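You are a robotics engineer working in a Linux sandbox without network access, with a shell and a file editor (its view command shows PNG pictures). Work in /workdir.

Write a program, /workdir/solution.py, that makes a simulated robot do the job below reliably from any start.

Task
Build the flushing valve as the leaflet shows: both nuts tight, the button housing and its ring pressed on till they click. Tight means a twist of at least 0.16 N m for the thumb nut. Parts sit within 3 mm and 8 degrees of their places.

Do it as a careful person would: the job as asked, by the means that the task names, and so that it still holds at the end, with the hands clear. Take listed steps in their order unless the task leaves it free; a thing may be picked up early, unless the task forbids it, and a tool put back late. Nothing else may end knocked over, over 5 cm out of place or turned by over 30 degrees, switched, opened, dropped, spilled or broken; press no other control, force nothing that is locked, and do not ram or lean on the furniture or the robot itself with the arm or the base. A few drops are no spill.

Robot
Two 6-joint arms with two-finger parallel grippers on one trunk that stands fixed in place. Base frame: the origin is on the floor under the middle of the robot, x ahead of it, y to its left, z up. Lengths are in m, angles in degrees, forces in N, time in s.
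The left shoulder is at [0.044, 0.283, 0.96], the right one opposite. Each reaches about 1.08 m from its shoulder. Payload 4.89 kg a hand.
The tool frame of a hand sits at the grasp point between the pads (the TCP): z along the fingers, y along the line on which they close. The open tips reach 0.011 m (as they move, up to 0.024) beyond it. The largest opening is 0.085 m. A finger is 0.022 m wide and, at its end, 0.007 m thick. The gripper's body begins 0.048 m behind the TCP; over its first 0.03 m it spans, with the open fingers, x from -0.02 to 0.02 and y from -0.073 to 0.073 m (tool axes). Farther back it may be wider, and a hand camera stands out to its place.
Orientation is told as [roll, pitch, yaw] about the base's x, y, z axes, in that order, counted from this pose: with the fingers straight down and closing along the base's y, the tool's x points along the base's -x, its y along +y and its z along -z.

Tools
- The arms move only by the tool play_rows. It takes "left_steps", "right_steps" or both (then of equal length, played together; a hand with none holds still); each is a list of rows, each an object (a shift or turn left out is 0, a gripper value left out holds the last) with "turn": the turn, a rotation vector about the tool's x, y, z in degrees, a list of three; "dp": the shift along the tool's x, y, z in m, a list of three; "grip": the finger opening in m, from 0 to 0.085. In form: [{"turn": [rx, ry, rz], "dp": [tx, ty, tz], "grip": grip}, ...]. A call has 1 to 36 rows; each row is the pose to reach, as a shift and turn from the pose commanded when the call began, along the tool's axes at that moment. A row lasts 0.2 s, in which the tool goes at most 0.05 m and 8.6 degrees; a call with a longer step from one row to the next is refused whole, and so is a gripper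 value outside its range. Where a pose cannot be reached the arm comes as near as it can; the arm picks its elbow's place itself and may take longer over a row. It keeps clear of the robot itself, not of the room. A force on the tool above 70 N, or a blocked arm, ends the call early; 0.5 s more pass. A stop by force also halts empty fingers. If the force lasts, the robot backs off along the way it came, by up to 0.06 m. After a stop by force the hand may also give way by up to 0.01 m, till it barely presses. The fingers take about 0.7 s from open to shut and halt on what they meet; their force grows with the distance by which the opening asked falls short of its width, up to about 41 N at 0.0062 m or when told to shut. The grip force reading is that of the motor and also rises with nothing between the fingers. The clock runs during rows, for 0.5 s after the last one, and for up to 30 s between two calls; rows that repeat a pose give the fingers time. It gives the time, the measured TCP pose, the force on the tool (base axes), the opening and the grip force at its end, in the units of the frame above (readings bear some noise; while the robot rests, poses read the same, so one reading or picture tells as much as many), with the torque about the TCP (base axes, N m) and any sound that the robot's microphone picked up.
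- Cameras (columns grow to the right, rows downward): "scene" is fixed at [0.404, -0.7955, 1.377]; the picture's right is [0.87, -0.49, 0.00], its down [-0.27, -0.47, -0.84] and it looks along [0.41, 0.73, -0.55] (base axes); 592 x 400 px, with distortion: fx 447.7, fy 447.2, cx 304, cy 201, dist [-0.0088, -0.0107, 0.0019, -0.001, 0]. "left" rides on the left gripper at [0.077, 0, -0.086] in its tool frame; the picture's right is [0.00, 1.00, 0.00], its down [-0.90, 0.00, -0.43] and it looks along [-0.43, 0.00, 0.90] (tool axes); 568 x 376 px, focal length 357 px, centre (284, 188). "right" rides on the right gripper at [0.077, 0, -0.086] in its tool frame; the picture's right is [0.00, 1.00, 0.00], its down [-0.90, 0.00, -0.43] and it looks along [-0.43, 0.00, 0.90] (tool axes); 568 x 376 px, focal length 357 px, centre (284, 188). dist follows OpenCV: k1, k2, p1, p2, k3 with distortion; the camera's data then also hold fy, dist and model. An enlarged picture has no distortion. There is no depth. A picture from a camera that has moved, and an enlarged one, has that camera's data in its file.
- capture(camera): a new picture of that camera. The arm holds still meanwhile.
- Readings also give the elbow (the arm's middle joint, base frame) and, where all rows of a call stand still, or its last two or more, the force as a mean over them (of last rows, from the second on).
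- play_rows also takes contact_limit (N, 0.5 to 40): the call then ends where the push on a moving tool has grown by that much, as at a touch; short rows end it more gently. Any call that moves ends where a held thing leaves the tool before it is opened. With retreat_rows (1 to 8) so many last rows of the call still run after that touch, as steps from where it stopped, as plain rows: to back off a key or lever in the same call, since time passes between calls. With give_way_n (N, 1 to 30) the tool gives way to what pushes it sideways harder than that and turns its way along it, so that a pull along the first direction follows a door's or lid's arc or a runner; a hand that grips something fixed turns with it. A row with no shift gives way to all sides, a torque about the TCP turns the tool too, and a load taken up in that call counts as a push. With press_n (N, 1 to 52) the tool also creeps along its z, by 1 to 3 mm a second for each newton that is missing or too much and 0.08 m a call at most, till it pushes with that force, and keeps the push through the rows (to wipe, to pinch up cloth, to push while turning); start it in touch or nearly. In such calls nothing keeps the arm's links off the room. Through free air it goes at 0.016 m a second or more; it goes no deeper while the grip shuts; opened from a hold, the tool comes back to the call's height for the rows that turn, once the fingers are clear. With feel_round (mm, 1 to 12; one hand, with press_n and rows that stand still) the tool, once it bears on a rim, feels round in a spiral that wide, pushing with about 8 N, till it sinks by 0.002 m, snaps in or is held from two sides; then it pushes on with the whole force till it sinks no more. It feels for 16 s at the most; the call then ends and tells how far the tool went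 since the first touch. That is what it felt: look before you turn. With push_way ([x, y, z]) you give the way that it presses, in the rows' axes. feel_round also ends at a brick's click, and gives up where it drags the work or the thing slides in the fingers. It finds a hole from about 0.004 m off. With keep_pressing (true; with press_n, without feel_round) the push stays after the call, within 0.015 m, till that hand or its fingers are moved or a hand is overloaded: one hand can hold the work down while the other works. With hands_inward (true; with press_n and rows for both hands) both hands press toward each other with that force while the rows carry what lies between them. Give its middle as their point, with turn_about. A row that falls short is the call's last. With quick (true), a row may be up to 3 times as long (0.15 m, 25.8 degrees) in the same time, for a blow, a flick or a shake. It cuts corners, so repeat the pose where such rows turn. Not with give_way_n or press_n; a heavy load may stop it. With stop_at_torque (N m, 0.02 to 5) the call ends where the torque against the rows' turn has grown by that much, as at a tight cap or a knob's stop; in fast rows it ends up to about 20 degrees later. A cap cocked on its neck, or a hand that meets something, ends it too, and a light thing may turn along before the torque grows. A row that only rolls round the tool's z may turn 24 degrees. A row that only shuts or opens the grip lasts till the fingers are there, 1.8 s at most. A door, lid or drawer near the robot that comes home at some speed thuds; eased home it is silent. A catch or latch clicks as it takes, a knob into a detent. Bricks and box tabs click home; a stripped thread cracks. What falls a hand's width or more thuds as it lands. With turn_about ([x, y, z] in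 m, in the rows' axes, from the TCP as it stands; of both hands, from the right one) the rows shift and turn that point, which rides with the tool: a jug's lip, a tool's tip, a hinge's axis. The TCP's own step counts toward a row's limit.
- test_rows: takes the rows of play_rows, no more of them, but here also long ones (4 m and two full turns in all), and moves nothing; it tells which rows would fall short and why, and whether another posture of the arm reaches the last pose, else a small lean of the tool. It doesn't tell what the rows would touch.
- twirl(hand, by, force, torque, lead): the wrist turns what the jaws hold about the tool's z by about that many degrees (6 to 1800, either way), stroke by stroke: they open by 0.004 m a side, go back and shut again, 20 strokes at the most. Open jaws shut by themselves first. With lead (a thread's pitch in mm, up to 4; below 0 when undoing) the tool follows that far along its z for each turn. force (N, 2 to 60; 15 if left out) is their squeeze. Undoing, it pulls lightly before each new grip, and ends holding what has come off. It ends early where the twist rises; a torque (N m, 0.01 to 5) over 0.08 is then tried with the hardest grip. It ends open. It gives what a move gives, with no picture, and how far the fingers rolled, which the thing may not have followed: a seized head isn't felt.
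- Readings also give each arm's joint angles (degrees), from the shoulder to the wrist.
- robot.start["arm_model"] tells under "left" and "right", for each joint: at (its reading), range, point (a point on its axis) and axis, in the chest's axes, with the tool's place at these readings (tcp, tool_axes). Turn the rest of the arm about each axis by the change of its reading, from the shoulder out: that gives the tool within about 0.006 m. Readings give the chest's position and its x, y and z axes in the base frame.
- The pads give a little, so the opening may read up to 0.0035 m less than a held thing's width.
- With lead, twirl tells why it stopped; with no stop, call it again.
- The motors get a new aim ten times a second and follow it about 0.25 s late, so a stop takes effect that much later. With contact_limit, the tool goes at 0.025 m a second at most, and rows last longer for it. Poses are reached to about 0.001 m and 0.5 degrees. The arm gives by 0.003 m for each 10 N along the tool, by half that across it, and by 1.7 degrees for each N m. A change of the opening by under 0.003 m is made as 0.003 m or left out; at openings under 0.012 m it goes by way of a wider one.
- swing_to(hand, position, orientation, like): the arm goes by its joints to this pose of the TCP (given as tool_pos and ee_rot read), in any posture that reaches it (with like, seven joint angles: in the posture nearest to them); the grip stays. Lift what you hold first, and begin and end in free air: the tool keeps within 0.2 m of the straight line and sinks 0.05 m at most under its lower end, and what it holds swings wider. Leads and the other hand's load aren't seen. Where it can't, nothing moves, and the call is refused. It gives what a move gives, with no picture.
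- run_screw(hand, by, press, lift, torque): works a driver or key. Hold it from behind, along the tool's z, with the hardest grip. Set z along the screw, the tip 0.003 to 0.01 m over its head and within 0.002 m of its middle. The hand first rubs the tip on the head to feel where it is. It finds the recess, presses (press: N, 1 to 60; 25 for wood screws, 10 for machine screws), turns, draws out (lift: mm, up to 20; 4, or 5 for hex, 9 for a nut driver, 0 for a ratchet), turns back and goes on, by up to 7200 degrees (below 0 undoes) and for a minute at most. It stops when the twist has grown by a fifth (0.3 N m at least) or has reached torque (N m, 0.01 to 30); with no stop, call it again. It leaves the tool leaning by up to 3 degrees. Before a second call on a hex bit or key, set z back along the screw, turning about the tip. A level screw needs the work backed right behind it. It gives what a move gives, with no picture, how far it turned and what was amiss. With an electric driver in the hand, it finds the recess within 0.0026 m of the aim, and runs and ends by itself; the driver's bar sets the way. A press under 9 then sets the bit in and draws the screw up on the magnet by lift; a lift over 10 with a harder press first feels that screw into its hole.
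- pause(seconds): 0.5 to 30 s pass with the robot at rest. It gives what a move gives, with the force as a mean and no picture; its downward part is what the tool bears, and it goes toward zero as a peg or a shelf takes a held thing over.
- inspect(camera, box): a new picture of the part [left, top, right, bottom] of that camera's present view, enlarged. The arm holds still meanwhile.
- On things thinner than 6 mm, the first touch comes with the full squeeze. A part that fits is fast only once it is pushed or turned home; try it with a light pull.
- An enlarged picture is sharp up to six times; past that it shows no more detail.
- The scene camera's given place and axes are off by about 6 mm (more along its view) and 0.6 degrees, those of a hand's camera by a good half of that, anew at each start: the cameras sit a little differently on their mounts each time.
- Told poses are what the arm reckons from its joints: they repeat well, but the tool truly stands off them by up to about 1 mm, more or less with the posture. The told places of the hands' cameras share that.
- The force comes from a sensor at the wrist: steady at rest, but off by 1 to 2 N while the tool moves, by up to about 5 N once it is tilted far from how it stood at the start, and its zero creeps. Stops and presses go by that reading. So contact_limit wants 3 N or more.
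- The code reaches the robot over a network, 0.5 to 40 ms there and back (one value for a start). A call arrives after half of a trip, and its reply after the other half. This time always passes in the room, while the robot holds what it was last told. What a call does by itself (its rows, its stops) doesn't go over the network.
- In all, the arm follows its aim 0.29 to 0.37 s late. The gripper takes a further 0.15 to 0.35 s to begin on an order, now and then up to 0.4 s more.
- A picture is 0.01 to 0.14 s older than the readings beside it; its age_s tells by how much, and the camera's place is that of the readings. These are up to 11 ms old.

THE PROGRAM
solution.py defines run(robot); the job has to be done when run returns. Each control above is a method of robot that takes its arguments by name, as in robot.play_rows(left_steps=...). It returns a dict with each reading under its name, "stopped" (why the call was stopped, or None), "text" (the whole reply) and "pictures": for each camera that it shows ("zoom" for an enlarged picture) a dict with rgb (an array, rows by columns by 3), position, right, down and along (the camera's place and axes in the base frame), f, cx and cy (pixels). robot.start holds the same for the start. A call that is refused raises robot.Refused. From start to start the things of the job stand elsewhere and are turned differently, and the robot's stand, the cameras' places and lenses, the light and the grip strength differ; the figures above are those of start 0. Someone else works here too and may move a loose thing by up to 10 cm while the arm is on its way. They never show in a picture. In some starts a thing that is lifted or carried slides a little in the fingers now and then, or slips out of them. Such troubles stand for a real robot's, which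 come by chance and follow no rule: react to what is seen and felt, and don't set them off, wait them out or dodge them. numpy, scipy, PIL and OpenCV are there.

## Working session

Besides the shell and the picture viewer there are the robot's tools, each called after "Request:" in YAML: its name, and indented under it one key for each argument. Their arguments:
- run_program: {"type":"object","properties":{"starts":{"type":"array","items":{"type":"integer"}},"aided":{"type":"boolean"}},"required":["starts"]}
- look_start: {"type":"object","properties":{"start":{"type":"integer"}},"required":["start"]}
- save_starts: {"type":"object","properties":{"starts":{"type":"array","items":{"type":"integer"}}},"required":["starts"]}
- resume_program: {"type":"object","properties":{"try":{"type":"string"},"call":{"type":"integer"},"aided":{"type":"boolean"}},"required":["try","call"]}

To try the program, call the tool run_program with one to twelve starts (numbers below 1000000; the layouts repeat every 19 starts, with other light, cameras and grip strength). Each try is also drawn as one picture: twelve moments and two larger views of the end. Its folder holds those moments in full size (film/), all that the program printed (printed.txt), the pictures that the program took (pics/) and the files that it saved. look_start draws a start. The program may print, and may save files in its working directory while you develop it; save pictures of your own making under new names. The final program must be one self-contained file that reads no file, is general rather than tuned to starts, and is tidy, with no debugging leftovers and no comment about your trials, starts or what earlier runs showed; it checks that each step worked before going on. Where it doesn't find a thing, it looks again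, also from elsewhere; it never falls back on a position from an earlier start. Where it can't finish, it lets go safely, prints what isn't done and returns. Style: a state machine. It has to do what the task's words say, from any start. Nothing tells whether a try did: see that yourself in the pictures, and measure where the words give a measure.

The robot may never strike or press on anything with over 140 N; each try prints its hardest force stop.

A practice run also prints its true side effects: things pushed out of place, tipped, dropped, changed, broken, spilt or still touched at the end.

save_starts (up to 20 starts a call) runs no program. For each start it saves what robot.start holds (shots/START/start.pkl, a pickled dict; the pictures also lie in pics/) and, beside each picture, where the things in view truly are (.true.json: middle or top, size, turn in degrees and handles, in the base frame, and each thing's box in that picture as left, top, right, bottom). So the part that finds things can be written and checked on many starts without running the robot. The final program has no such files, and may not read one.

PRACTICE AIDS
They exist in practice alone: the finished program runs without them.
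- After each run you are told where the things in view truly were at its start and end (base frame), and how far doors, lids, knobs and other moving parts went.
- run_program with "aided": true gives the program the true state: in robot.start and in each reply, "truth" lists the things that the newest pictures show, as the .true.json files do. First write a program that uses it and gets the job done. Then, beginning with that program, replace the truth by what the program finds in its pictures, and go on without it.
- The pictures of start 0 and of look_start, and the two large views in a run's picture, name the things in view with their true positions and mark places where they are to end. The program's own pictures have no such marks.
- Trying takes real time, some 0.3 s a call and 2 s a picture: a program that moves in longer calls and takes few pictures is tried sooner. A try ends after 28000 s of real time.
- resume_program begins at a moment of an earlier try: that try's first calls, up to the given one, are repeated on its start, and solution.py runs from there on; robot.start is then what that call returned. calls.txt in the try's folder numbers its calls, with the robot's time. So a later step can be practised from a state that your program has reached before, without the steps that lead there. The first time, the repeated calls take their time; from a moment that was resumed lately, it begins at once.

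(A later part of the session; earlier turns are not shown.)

```bash
cd /workdir && ls -la src dev && wc -l src/*
```

```text
dev:
total 164
drwxr-xr-x 2 agent agent 4096 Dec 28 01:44 .
drwxr-xr-x 8 agent agent 4096 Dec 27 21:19 ..
-rw-r--r-- 1 agent agent  659 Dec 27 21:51 aided.py
-rwxr-xr-x 1 agent agent  173 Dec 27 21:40 build.sh
-rw-r--r-- 1 agent agent  599 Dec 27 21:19 core0.py
-rw-r--r-- 1 agent agent 2096 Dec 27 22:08 dims.py
-rwxr-xr-x 1 agent agent  210 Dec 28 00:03 dry.sh
-rw-r--r-- 1 agent agent 1041 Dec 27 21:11 e1.py
-rw-r--r-- 1 agent agent 1505 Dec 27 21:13 e2.py
-rw-r--r-- 1 agent agent  961 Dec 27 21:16 e3.py
-rw-r--r-- 1 agent agent 2049 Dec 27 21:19 e4.py
-rw-r--r-- 1 agent agent  659 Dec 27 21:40 e5.py
-rw-r--r-- 1 agent agent 1600 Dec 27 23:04 e6.py
-rw-r--r-- 1 agent agent 1223 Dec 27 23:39 e7.py
-rw-r--r-- 1 agent agent  264 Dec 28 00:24 ed.py
-rw-r--r-- 1 agent agent 5367 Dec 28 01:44 hooks.py
-rw-r--r-- 1 agent agent 3937 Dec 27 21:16 lib0.py
-rwxr-xr-x 1 agent agent  338 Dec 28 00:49 log.sh
-rw-r--r-- 1 agent agent  992 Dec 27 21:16 m1.py
-rw-r--r-- 1 agent agent 2305 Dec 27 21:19 m2.py
-rw-r--r-- 1 agent agent  924 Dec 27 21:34 m3.py
-rw-r--r-- 1 agent agent 1883 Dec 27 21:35 m4.py
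-rw-r--r-- 1 agent agent 2306 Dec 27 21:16 meas.py
-rw-r--r-- 1 agent agent  911 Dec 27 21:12 mont.py
-rw-r--r-- 1 agent agent  725 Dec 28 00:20 resume.py
-rwxr-xr-x 1 agent agent  267 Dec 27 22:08 run.sh
-rw-r--r-- 1 agent agent  395 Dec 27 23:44 s0.py
-rw-r--r-- 1 agent agent 2268 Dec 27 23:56 s2.py
-rw-r--r-- 1 agent agent  787 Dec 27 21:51 show.py
-rwxr-xr-x 1 agent agent  164 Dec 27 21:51 show.sh
-rwxr-xr-x 1 agent agent 1357 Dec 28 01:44 sum.sh
-rw-r--r-- 1 agent agent 1287 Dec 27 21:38 t1.py
-rw-r--r-- 1 agent agent 1778 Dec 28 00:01 t2.py
-rw-r--r-- 1 agent agent  419 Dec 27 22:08 t3.py
-rw-r--r-- 1 agent agent 1244 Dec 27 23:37 t4.py
-rw-r--r-- 1 agent agent 2377 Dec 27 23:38 t5.py
-rw-r--r-- 1 agent agent 1384 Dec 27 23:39 t6.py
-rw-r--r-- 1 agent agent  891 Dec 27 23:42 t7.py
-rw-r--r-- 1 agent agent 1278 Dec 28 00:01 truth.py
-rw-r--r-- 1 agent agent  726 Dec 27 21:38 viz.py

src:
total 108
drwxr-xr-x 2 agent agent  4096 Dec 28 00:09 .
drwxr-xr-x 8 agent agent  4096 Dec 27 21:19 ..
-rw-r--r-- 1 agent agent  2548 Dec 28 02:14 a_base.py
-rw-r--r-- 1 agent agent  8961 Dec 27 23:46 b_shapes.py
-rw-r--r-- 1 agent agent 10388 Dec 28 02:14 c_fit.py
-rw-r--r-- 1 agent agent  3311 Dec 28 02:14 d_hand.py
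-rw-r--r-- 1 agent agent  8620 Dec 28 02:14 e_arm.py
-rw-r--r-- 1 agent agent  9291 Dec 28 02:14 f_survey.py
-rw-r--r-- 1 agent agent 18759 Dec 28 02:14 g_plan.py
-rw-r--r-- 1 agent agent 22060 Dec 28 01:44 h_job.py
   96 src/a_base.py
  191 src/b_shapes.py
  185 src/c_fit.py
   85 src/d_hand.py
  182 src/e_arm.py
  180 src/f_survey.py
  363 src/g_plan.py
  432 src/h_job.py
 1714 total
```

```bash
cd /workdir && cat src/a_base.py src/b_*.py
```

```text
"""Builds the flushing valve of the leaflet with two arms.

A state machine surveys the table, calibrates the hand cameras, draws the base
within reach and then fits the parts one by one. Every part is found and
measured by matching a model of its edges to the hand cameras' pictures: on
the table, in the fingers, and again in its place on the valve.
"""
from collections import Counter
from contextlib import suppress
from dataclasses import dataclass
from enum import Enum, IntEnum, auto
from itertools import chain, islice, product

import cv2
import numpy as np
from scipy import ndimage
from scipy.optimize import least_squares
from scipy.spatial.transform import Rotation

MM = 1e-3
TABLE_Z = 0.74
EX, EY, EZ = np.eye(3)


# ---------------------------------------------------------------- poses (4 x 4 matrices)

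def pose(position=(0, 0, 0), axes=None):
    matrix = np.eye(4)
    matrix[:3, 3] = position
    if axes is not None:
        matrix[:3, :3] = axes
    return matrix


def turn(axis, degrees):
    return Rotation.from_rotvec(np.asarray(axis, float) * degrees, degrees=True).as_matrix()


def turn_vector(axes):
    return Rotation.from_matrix(axes).as_rotvec(degrees=True)


def inverse(matrix):
    return pose(-matrix[:3, :3].T @ matrix[:3, 3], matrix[:3, :3].T)


def apply(matrix, points):
    return points @ matrix[:3, :3].T + matrix[:3, 3]


def shifted(matrix, offset):
    return pose(matrix[:3, 3] + offset, matrix[:3, :3])


def turned_about(matrix, point, axes):
    return pose(point + axes @ (matrix[:3, 3] - point), axes @ matrix[:3, :3])


def level(matrix, height=None):
    """The upright pose with the same place and yaw, or that place at another height."""
    x, y, z = matrix[:3, 3]
    return pose((x, y, z if height is None else height), turn(EZ, heading(matrix[:3, 0])))


def norm(vectors):
    return np.linalg.norm(vectors, axis=-1)


def unit(vectors):
    return vectors / np.maximum(norm(vectors), 1e-12)[..., None]


def heading(vector):
    return np.degrees(np.arctan2(vector[1], vector[0]))


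def direction(degrees):
    return np.array([np.cos(np.radians(degrees)), np.sin(np.radians(degrees)), 0])


def angle_between(a, b):
    return np.degrees(np.arctan2(norm(np.cross(a, b)), a @ b))


def tilt(matrix):
    return angle_between(matrix[:3, 2], EZ)


def wrapped(degrees, period=360):
    return (degrees + period / 2) % period - period / 2


def swing(a, b):
    """The smallest turn that takes direction a to direction b."""
    return turn(unit(np.cross(a, b)), angle_between(a, b))


# ---------------------------------------------------------------- models of the parts

@dataclass
class Solid:
    """An upright tube cut by planes (normal . point <= offset); lengths in m."""
    at: np.ndarray
    inner: float
    outer: float
    low: float
    high: float
    planes: list
    outline: np.ndarray

    def hides(self, points, eye, slack=0.2 * MM):
        """Which of the points the solid hides from the eye."""
        rays = eye - points
        first, last = np.zeros(len(points)), np.ones(len(points))
        for normal, offset in [(EZ, self.high), (-EZ, -self.low)] + self.planes:
            rate = rays @ normal
            rate = np.where(np.abs(rate) < 1e-9, 1e-9, rate)
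            crossing = (offset - slack - points @ normal) / rate
            first = np.where(rate < 0, np.maximum(first, crossing), first)
            last = np.where(rate > 0, np.minimum(last, crossing), last)
        start, run = points[:, :2] - self.at, rays[:, :2]
        closest = -(start * run).sum(1) / np.maximum((run * run).sum(1), 1e-12)

        def radius(share):
            return norm(start + run * share[:, None])

        return ((first < last) & (radius(np.clip(closest, first, last)) < self.outer - slack)
                & (np.maximum(radius(first), radius(last)) > self.inner + slack))


class Shape:
    """Sharp edges and solids of a part. Built in mm, z up, the origin under its middle."""
    SPACING = 1.5

    def __init__(self):
        self.points, self.tangents = np.zeros((0, 3)), np.zeros((0, 3))
        self.walls, self.solids = [], []

    def _add(self, points, tangents):
        self.points = np.vstack([self.points, points * MM])
        self.tangents = np.vstack([self.tangents, tangents])
        return self

    def circles(self, *rims, at=(0, 0), arc=(0, 360)):
        for radius, z in rims:
            count = max(16, int(np.radians(arc[1] - arc[0]) * radius / self.SPACING))
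            a = np.radians(np.interp(np.arange(count) + 0.5, (0, count), arc))
            self._add(np.stack([at[0] + radius * np.cos(a), at[1] + radius * np.sin(a), z + 0 * a], 1),
                      np.stack([-np.sin(a), np.cos(a), 0 * a], 1))
        return self

    def lines(self, *corners):
        for a, b in zip(np.array(corners, float), np.array(corners[1:], float)):
            count = max(2, int(norm(b - a) / self.SPACING))
            share = (np.arange(count)[:, None] + 0.5) / count
            self._add(a + (b - a) * share, np.tile(unit(b - a), (count, 1)))
        return self

    def tube(self, inner, outer, low, high, at=(0, 0), planes=(), round_wall=True):
        at, planes = np.array(at) * MM, [(normal, offset * MM) for normal, offset in planes]
        a = np.linspace(0, 2 * np.pi, 24, endpoint=False)
        outline = np.stack([at[0] + outer * MM * np.cos(a), at[1] + outer * MM * np.sin(a), 0 * a], 1)
        for normal, offset in planes:
            outline -= np.maximum(outline @ normal - offset, 0)[:, None] * normal
        outline = np.vstack([outline + EZ * low * MM, outline + EZ * high * MM])
        solid = Solid(at, inner * MM if inner else -1.0, outer * MM, low * MM, high * MM, planes, outline)
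        self.solids.append(solid)
        if round_wall and high - low > 3:
            self.walls.append(solid)
        return self

    def box(self, xs, ys, zs, hole=0):
        planes = [(-EX, -xs[0]), (EX, xs[1]), (-EY, -ys[0]), (EY, ys[1])]
        return self.tube(hole, 2 * np.hypot(max(np.abs(xs)), max(np.abs(ys))), *zs, planes=planes, round_wall=False)

    def slab(self, half_x, half_y, height, hole=0):
        corners = [(half_x, half_y), (-half_x, half_y), (-half_x, -half_y), (half_x, -half_y)]
        for z in (0, height):
            self.lines(*[(x, y, z) for x, y in corners + corners[:1]])
        for x, y in corners:
            self.lines((x, y, 0), (x, y, height))
        return self.box((-half_x, half_x), (-half_y, half_y), (0, height), hole)

    def squashed(self, axis, share):
        """The shape as it looks when squeezed to this share of its width along the axis."""
        shape, squeeze = Shape(), np.eye(3) - (1 - share) * np.outer(axis, axis)
        shape.points, shape.tangents, shape.solids = self.points @ squeeze, unit(self.tangents @ squeeze), self.solids
        return shape

    @property
    def outline(self):
        return np.vstack([solid.outline for solid in self.solids])

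    def edges_from(self, eye):
        """Points and tangents of the sharp edges, and of the round walls' flanks as the eye sees them."""
        points, tangents = [self.points], [self.tangents]
        for wall in self.walls:
            to_eye = eye[:2] - wall.at
            if norm(to_eye) < 1.3 * wall.outer:
                continue
            z = np.arange(wall.low + MM, wall.high - 0.5 * MM, self.SPACING * MM)
            for side in (1, -1):
                angle = heading(to_eye) + side * np.degrees(np.arccos(wall.outer / norm(to_eye)))
                foot = np.append(wall.at, 0) + wall.outer * direction(angle)
                if all(foot @ normal <= offset for normal, offset in wall.planes):
                    points.append(foot + z[:, None] * EZ)
                    tangents.append(np.tile(EZ, (len(z), 1)))
        return np.vstack(points), np.vstack(tangents)


POST_X = 45 * MM
PIN_TOP, POST_TOP, STUD_TOP = 82 * MM, 135 * MM, 159 * MM


def base_shape():
    pin, post, stud = PIN_TOP / MM, POST_TOP / MM, STUD_TOP / MM
    shape = Shape().slab(68, 58, 6)
    shape.circles((55, 6), (55, 18), (30, 18), (30, 28.4), (6, pin - 2), (4, pin))
    shape.tube(0, 55, 6, 18).tube(0, 30, 18, 28.4).tube(0, 6, 28.4, pin - 2).tube(0, 4, pin - 2.5, pin)
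    for at in ((POST_X / MM, 0), (-POST_X / MM, 0)):
        shape.circles((7, post), (4, stud - 2), (3, stud), at=at)
        shape.tube(0, 7, 18, post, at).tube(0, 4, post, stud - 2, at).tube(0, 3, stud - 2.5, stud, at)
    return shape


def float_shape(radius, height):
    shape = Shape().circles((15.6, height - 1.2), (16.8, height), (radius - 1.5, height), (radius, height - 1.5),
                            (15.6, 1.2), (16.8, 0), (radius - 1.5, 0), (radius, 1.5))
    return shape.tube(15.6, radius, 1.5, height - 1.5).tube(16.8, radius - 1.5, 0, height, round_wall=False)


def button_shape(flat, side, dot_x, dot_radius):
    """A piece of a 40 mm cylinder on the given side (+1 or -1) of its flat face at x = flat."""
    radius, height, middle = 19.9, 23.8, 0 if side > 0 else 180
    half_arc, half_chord = np.degrees(np.arccos(side * flat / radius)), np.sqrt(radius ** 2 - flat ** 2)
    shape = Shape().circles((radius, 0), (radius, height), arc=(middle - half_arc, middle + half_arc))
    shape.circles((dot_radius, height + 0.6), at=(dot_x, 0))
    shape.lines(*[(flat, y * half_chord, z * height) for y, z in ((1, 0), (1, 1), (-1, 1), (-1, 0), (1, 0))])
    return shape.tube(0, radius, 0, height, planes=[(-side * EX, -side * flat)])


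SHAPES = {
    "base": base_shape(),
    "seal": Shape().circles((28, 0), (28, 4), (13, 4), (13, 14), (6.5, 14), (8, 0))
                   .tube(6.5, 28, 0, 4).tube(6.5, 13, 4, 14),
    "pipe": Shape().circles((21.1, 0), (21.1, 11.5), (15.1, 111.5), (12.1, 113), (8, 0))
                   .tube(6.5, 21.1, 0, 11.5).tube(12.1, 15.1, 11.5, 111.5).tube(12.1, 13.5, 111, 113),
    "large float": float_shape(27, 34),
    "small float": float_shape(23, 20),
    "bridge": Shape().slab(58, 24, 10, hole=16).circles((16, 0), (16, 10))
                     .circles((4.7, 10), at=(45, 0)).circles((4.7, 10), at=(-45, 0)),
    "nut": Shape().circles((8, 0), (12.3, 4.8), (12.3, 17), (4.2, 17), (4.2, 0))
                  .tube(4.2, 8, 0, 4.8).tube(4.2, 12.3, 4.8, 17),
    "housing": Shape().circles((21, 0), (16.3, 0), (24.5, 20), (24.5, 35.2), (21.4, 36), (20.6, 35.2), (20.6, 26))
                      .tube(15.1, 21, 0, 20).tube(0, 24.5, 20, 26).tube(20.6, 24.5, 26, 35.2)
                      .tube(21.4, 23.7, 34.7, 36),
    "small button": button_shape(4.5, 1, 12.2, 3),
    "large button": button_shape(3.5, -1, -8.3, 6),
    "ring": Shape().circles((28, 0), (25.6, 0), (28, 12), (25, 15), (21, 15), (21, 11))
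                   .tube(24.7, 28, 0, 12).tube(21, 25, 11, 15, round_wall=False),
}


def rod_shape(radius, tip_radius, top, length):
    top /= MM
    shape = Shape().circles((radius, top - 2), (tip_radius, top))
    return shape.tube(0, radius, top - length, top - 2).tube(0, tip_radius, top - 2.5, top)


RODS = {"pin": rod_shape(6, 4, PIN_TOP, 25), "stud": rod_shape(4, 3, STUD_TOP, 13)}


@dataclass(eq=False)
class Body:
    """A shape at a pose."""
    shape: Shape
    pose: np.ndarray

    @property
    def outline(self):
        return apply(self.pose, self.shape.outline)

    def hides(self, points, eye):
        to_own = inverse(self.pose)
        points, eye = apply(to_own, points), apply(to_own, eye)
        return np.any([solid.hides(points, eye) for solid in self.shape.solids], axis=0)
```

```bash
cd /workdir && cat src/c_fit.py src/d_hand.py
```

```text
# ---------------------------------------------------------------- matching models to pictures

class Shot:
    """A picture, the pose of its camera (axes: right, down, along) and the bodies that may hide things in it."""

    def __init__(self, picture, camera, blockers=()):
        self.rgb, self.f = picture["rgb"], picture["f"]
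        self.centre = np.array([picture["cx"], picture["cy"]]) - 0.5
        self.size = np.array(self.rgb.shape[1::-1])
        self.camera, self.eye, self.blockers = camera, camera[:3, 3], list(blockers)
        self.tone = cv2.GaussianBlur(np.sqrt(self.rgb.astype(np.float32) * 255), (0, 0), 1.0)
        self._slopes = {}

    def project(self, points):
        own = (points - self.eye) @ self.camera[:3, :3]
        return self.f * own[..., :2] / np.maximum(own[..., 2:], 1e-3) + self.centre

    def on_plane(self, pixels, height):
        """Where the rays through the pixels meet the level plane at this height."""
        flat = (np.asarray(pixels, float) - self.centre) / self.f
        rays = np.concatenate([flat, np.ones_like(flat[..., :1])], -1) @ self.camera[:3, :3].T
        return self.eye + rays * (height - self.eye[2]) / np.minimum(rays[..., 2:], -1e-3)

    def scale(self, points):
        """Pixels per metre at the points."""
        return self.f / np.maximum((points - self.eye) @ self.camera[:3, 2], 1e-3)

    def shows(self, pixels, border=0):
        return np.all((pixels >= border) & (pixels <= self.size - 1 - border), axis=-1)

    def visible_edges(self, body, others=()):
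        """The body's unhidden edge points, with their pixels and their normals in the picture."""
        points, tangents = body.shape.edges_from(apply(inverse(body.pose), self.eye))
        points, tangents = apply(body.pose, points), tangents @ body.pose[:3, :3].T
        keep = self.shows(self.project(points), 4)
        for blocker in [body, *others, *self.blockers]:
            if keep.any():
                keep[keep] = ~blocker.hides(points[keep], self.eye)
        points, tangents = points[keep], tangents[keep]
        pixels = self.project(points)
        along = self.project(points + tangents * MM) - pixels
        keep = norm(along) > 0.25 * MM * self.scale(points)
        return points[keep], pixels[keep], unit(along[keep])[:, ::-1] * [1, -1]

    def edges_near(self, pixels, normals, reach):
        """Offset along each normal to the best edge within reach (pixels), and its strength."""
        steps = np.arange(-np.ceil(reach) - 1, np.ceil(reach) + 1.01, 0.5)
        profile = 0
        for aside in (-1.5, 0, 1.5):
            spots = (pixels + aside * normals[:, ::-1] * [1, -1])[:, None] + normals[:, None] * steps[:, None]
            spots = spots.astype(np.float32)
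            profile = profile + cv2.remap(self.tone, spots[..., 0], spots[..., 1], cv2.INTER_LINEAR,
                                          borderMode=cv2.BORDER_REPLICATE) / 3
        slope, steps = norm(profile[:, 2:] - profile[:, :-2]), steps[1:-1]
        left, middle, right = slope[:, :-2], slope[:, 1:-1], slope[:, 2:]
        worth = np.sqrt(middle) * np.exp(-(steps[1:-1] / reach) ** 2) * ((middle >= left) & (middle > right))
        best = np.arange(len(pixels)), worth.argmax(1)
        left, middle, right = left[best], middle[best], right[best]
        between = np.clip(0.5 * (left - right) / np.minimum(left - 2 * middle + right, -1e-6), -0.5, 0.5)
        return steps[1:-1][best[1]] + 0.5 * between, middle * (worth[best] > 0)

    def slopes(self, shrink):
        """How clearly an edge of each of 12 directions runs through each pixel of the shrunk picture."""
        if shrink not in self._slopes:
            small = cv2.resize(self.tone, None, fx=1 / shrink, fy=1 / shrink, interpolation=cv2.INTER_AREA)
            dx, dy = cv2.Sobel(small, cv2.CV_32F, 1, 0) / 8, cv2.Sobel(small, cv2.CV_32F, 0, 1) / 8
            across = np.array([norm(dx * np.cos(a) + dy * np.sin(a)) for a in np.arange(12) * np.pi / 12])
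            clear = np.maximum(across - 1.5 * np.roll(across, 6, axis=0), 0)
            self._slopes[shrink] = (clear / (clear + 6)).astype(np.float32)
        return self._slopes[shrink]


@dataclass
class Match:
    """A fitted pose, the share of the model's visible edges that the picture confirms, and the line of sight."""
    pose: np.ndarray
    support: float = 0.0
    sight: np.ndarray = None

    def standing_at(self, height):
        """The upright pose at a known height on the line of sight; a picture tells distance poorly."""
        return level(shifted(self.pose, self.sight * (height - self.pose[2, 3]) / self.sight[2]))


EDGE_STRENGTH, FEWEST_EDGES = 2.0, 20
ANY_WAY = (5, 5, 5, 5, 5, 5)


def refine(shot, body, spread, others=(), frame=np.eye(3)):
    """Fits the body's edges to those of the picture.

    spread: how far it may shift (mm) along and turn (degrees) about the axes of the frame."""
    stiffness = 1 / np.concatenate([np.array(spread[:3]) * MM, np.radians(spread[3:])]) ** 2
    current, moved = body.pose, np.zeros(6)
    for reach in np.array([1.2, 0.7, 0.4, 0.3]) * MM:
        pivot = apply(current, body.shape.outline.mean(0))
        points, pixels, normals = shot.visible_edges(Body(body.shape, current), others)
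        if len(points) < FEWEST_EDGES:
            return Match(body.pose)
        scale = shot.scale(points)
        offsets, strengths = shot.edges_near(pixels, normals, max(2.0, reach * np.median(scale)))
        depthward = -((pixels - shot.centre) * normals).sum(1) / shot.f
        sideways = np.column_stack([normals, depthward]) @ shot.camera[:3, :3].T
        slopes = np.hstack([sideways @ frame, np.cross(points - pivot, sideways) @ frame])
        misses, weights, step = offsets / scale, np.clip(strengths / EDGE_STRENGTH - 0.7, 0, 1), np.zeros(6)
        for _ in range(6):
            trust = weights / (1 + ((misses - slopes @ step) / (0.4 * reach)) ** 2) / (0.6 * MM) ** 2
            step = np.linalg.solve(slopes.T * trust @ slopes + np.diag(stiffness),
                                   slopes.T @ (trust * misses) - stiffness * moved)
        moved += step
        current = shifted(turned_about(current, pivot, Rotation.from_rotvec(frame @ step[3:]).as_matrix()),
                          frame @ step[:3])
    confirmed = (strengths > EDGE_STRENGTH) & (np.abs(offsets) < np.maximum(1.0, reach * scale))
    return Match(current, confirmed.mean(), unit(np.average(points, 0, weights + 1e-6) - shot.eye))


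def slide_search(shot, body, window, others=(), normal=EZ):
    """Slides the body's edges over the picture, up to window (m) each way.

    Gives the best few (score, pose), each shifted within the plane with this normal."""
    points, pixels, normals = shot.visible_edges(body, others)
    if len(points) < FEWEST_EDGES:
        return []
    middle = points.mean(0)
    shrink = max(1, int(round(shot.scale(middle) * MM / 2.2)))
    slopes = shot.slopes(shrink)
    half = int(np.ceil(window * shot.scale(middle) / shrink))
    pick = np.linspace(0, len(points) - 1, min(len(points), 260)).astype(int)
    cells = np.rint((pixels[pick] + 0.5) / shrink - 0.5).astype(int)
    bins = np.rint(np.arctan2(normals[pick, 1], normals[pick, 0]) / np.pi * 12).astype(int) % 12
    scores = np.zeros((2 * half + 1, 2 * half + 1), np.float32)
    height, width = slopes.shape[1:]
    for (u, v), way in zip(cells - half, bins):
        left, top = max(u, 0), max(v, 0)
        patch = slopes[way, top:min(v + 2 * half + 1, height), left:min(u + 2 * half + 1, width)]
        scores[top - v:top - v + patch.shape[0], left - u:left - u + patch.shape[1]] += patch
    peaks = np.argwhere(scores == ndimage.maximum_filter(scores, 5))
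    found = []
    for v, u in sorted(peaks, key=lambda peak: -scores[tuple(peak)])[:2]:
        flat = (shot.project(middle) + (np.array([u, v]) - half) * shrink - shot.centre) / shot.f
        ray = shot.camera[:3, :3] @ np.append(flat, 1)
        spot = shot.eye + ray * ((middle - shot.eye) @ normal) / (ray @ normal)
        found.append((scores[v, u] / len(pick), shifted(body.pose, spot - middle)))
    return found


def match(shot, shape, guesses, window, spread, others=(), frame=np.eye(3), normal=EZ, tries=3):
    """The best fit of the shape near any of the guessed poses."""
    starts = [found for guess in guesses
              for found in slide_search(shot, Body(shape, guess), window, others, normal)]
    starts.sort(key=lambda found: -found[0])
    fits = [refine(shot, Body(shape, start), spread, others, frame) for _, start in starts[:tries]]
    return max(fits, key=lambda fit: fit.support, default=Match(guesses[0]))


def climb(shot, shape, fit, others=()):
    """Tries other tilts and distances round a fit for as long as that improves it."""
    while fit.sight is not None and fit.support < 0.9:
        middle = apply(fit.pose, shape.outline.mean(0))
        guesses = [turned_about(fit.pose, middle, turn(axis, angle)) for axis in np.eye(3) for angle in (-12, -5, 5, 12)]
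        guesses += [shifted(fit.pose, distance * MM * fit.sight) for distance in (-16, -8, 0, 8)]
        better = match(shot, shape, guesses, 0.005, ANY_WAY, others, tries=8)
        if better.support < fit.support + 0.03:
            break
        fit = better
    return fit


def solve_mount(views, mount, target):
    """The camera's pose on the tool that best explains the views of one target, the target's pose,
    and the largest miss of a view (m). A view is the tool's pose and the target's pose in the camera's frame."""
    points = np.array(list(product((-0.05, 0.05), (-0.05, 0.05), (0.0, 0.02))) + [(-POST_X, 0, 0.15), (POST_X, 0, 0.15)])

    def changed(start, change):
        return start @ pose(change[:3] * MM, turn(change[3:], 1))

    def misses(change):
        seen = [apply(in_camera, points) for _, in_camera in views]
        expected = [apply(inverse(tool @ changed(mount, change[:6])) @ changed(target, change[6:]), points) for tool, _ in views]
        return np.array([a[:, :2] - b[:, :2] * a[:, 2:] / b[:, 2:] for a, b in zip(seen, expected)])

    usual = np.array([3, 3, 3, 0.5, 0.5, 0.5, 20, 20, 2, 0.1, 0.1, 5])
    change = least_squares(lambda x: np.append(misses(x) / (0.5 * MM), x / usual), np.zeros(12), loss="soft_l1").x
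    return changed(mount, change[:6]), changed(target, change[6:]), np.sqrt((misses(change) ** 2).mean((1, 2))).max()

# ---------------------------------------------------------------- the hand and the room it needs

DOWN = np.diag([-1.0, 1.0, -1.0])
OPEN = 0.085
CAMERA_MOUNT = pose((0.077, 0, -0.086), turn(EY, -25.5) @ turn(EZ, 90))


def finger_tip(gap):
    """How far the finger tips reach beyond the TCP; they swing forward as they close."""
    return np.sqrt(0.0575 ** 2 - (gap / 2 - 0.0054) ** 2) - 0.0329


def tool_axes(yaw, lean=(0, 0, 0)):
    """The fingers down, turned by yaw, and then leant by the given turn (degrees, about a level axis)."""
    return turn(lean, 1) @ turn(EZ, yaw) @ DOWN


def yaw_and_lean(axes):
    lean = swing(-EZ, axes[:, 2])
    return heading(lean.T @ axes @ -EX), turn_vector(lean)


def finger_boxes(gap):
    """Both fingers as boxes in the tool's frame: (low, high) for x, y and z."""
    half, tip = gap / 2, finger_tip(gap)
    boxes = np.array([[(-0.011, 0.011), (half, half + 0.0075), (tip - 0.038, tip)],
                      [(-0.0075, 0.0075), (half + 0.007, half + 0.0145), (tip - 0.040, tip - 0.002)],
                      [(-0.018, 0.018), (half - 0.002, half + 0.031), (tip - 0.075, tip - 0.038)]])
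    mirrored = boxes.copy()
    mirrored[:, 1] = -boxes[:, 1, ::-1]
    return np.vstack([boxes, mirrored])


PALM_BOXES = np.array([[(-0.020, 0.020), (-0.068, 0.068), (-0.112, -0.048)],
                       [(-0.038, 0.038), (-0.038, 0.038), (-0.200, -0.112)],
                       [(0.060, 0.100), (-0.020, 0.020), (-0.125, -0.080)],
                       [(0.038, 0.075), (-0.010, 0.010), (-0.145, -0.110)],
                       [(-0.058, -0.030), (-0.018, 0.018), (-0.140, -0.098)]])


def finger_shape(gap):
    shape = Shape()
    for box in finger_boxes(gap):
        shape.box(*(box + [-0.0007, 0.0007]) / MM)
    return shape


def box_corners(boxes):
    return boxes[:, [0, 1, 2], list(product((0, 1), repeat=3))].reshape(-1, 3)


def lowest_finger(tool, gap):
    return apply(tool, box_corners(finger_boxes(gap)))[:, 2].min()


def box_distance(points, boxes):
    """The least distance from the points to the boxes; below zero inside."""
    if not len(points):
        return np.inf
    outside = np.abs(points[:, None] - boxes.mean(2)) - (boxes[:, :, 1] - boxes[:, :, 0]) / 2
    return (norm(np.maximum(outside, 0)) + np.minimum(outside.max(2), 0)).min()


def segment_distance(points, a, b):
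    share = np.clip((points - a) @ (b - a) / ((b - a) @ (b - a)), 0, 1)
    return norm(points - a - share[:, None] * (b - a)).min(initial=np.inf)


def surface_points(shape, spacing=0.005):
    """Points all over the outside of a shape."""
    points = []
    for solid in shape.solids:
        rim = solid.outline[:len(solid.outline) // 2]
        rim = np.vstack([np.linspace(a, b, 1 + int(norm(b - a) / spacing), endpoint=False)
                         for a, b in zip(rim, np.roll(rim, -1, 0))])
        middle, height = rim.mean(0), solid.high - solid.low
        points += [rim + z * EZ for z in np.linspace(0, height, 2 + int(height / spacing))]
        points += [middle + (rim - middle) * share + height * EZ for share in (0.33, 0.67)]
    points = np.vstack(points)
    return points[np.unique(np.rint(points / (0.7 * spacing)), axis=0, return_index=True)[1]]


SURFACES = {kind: surface_points(shape) for kind, shape in SHAPES.items()}
```

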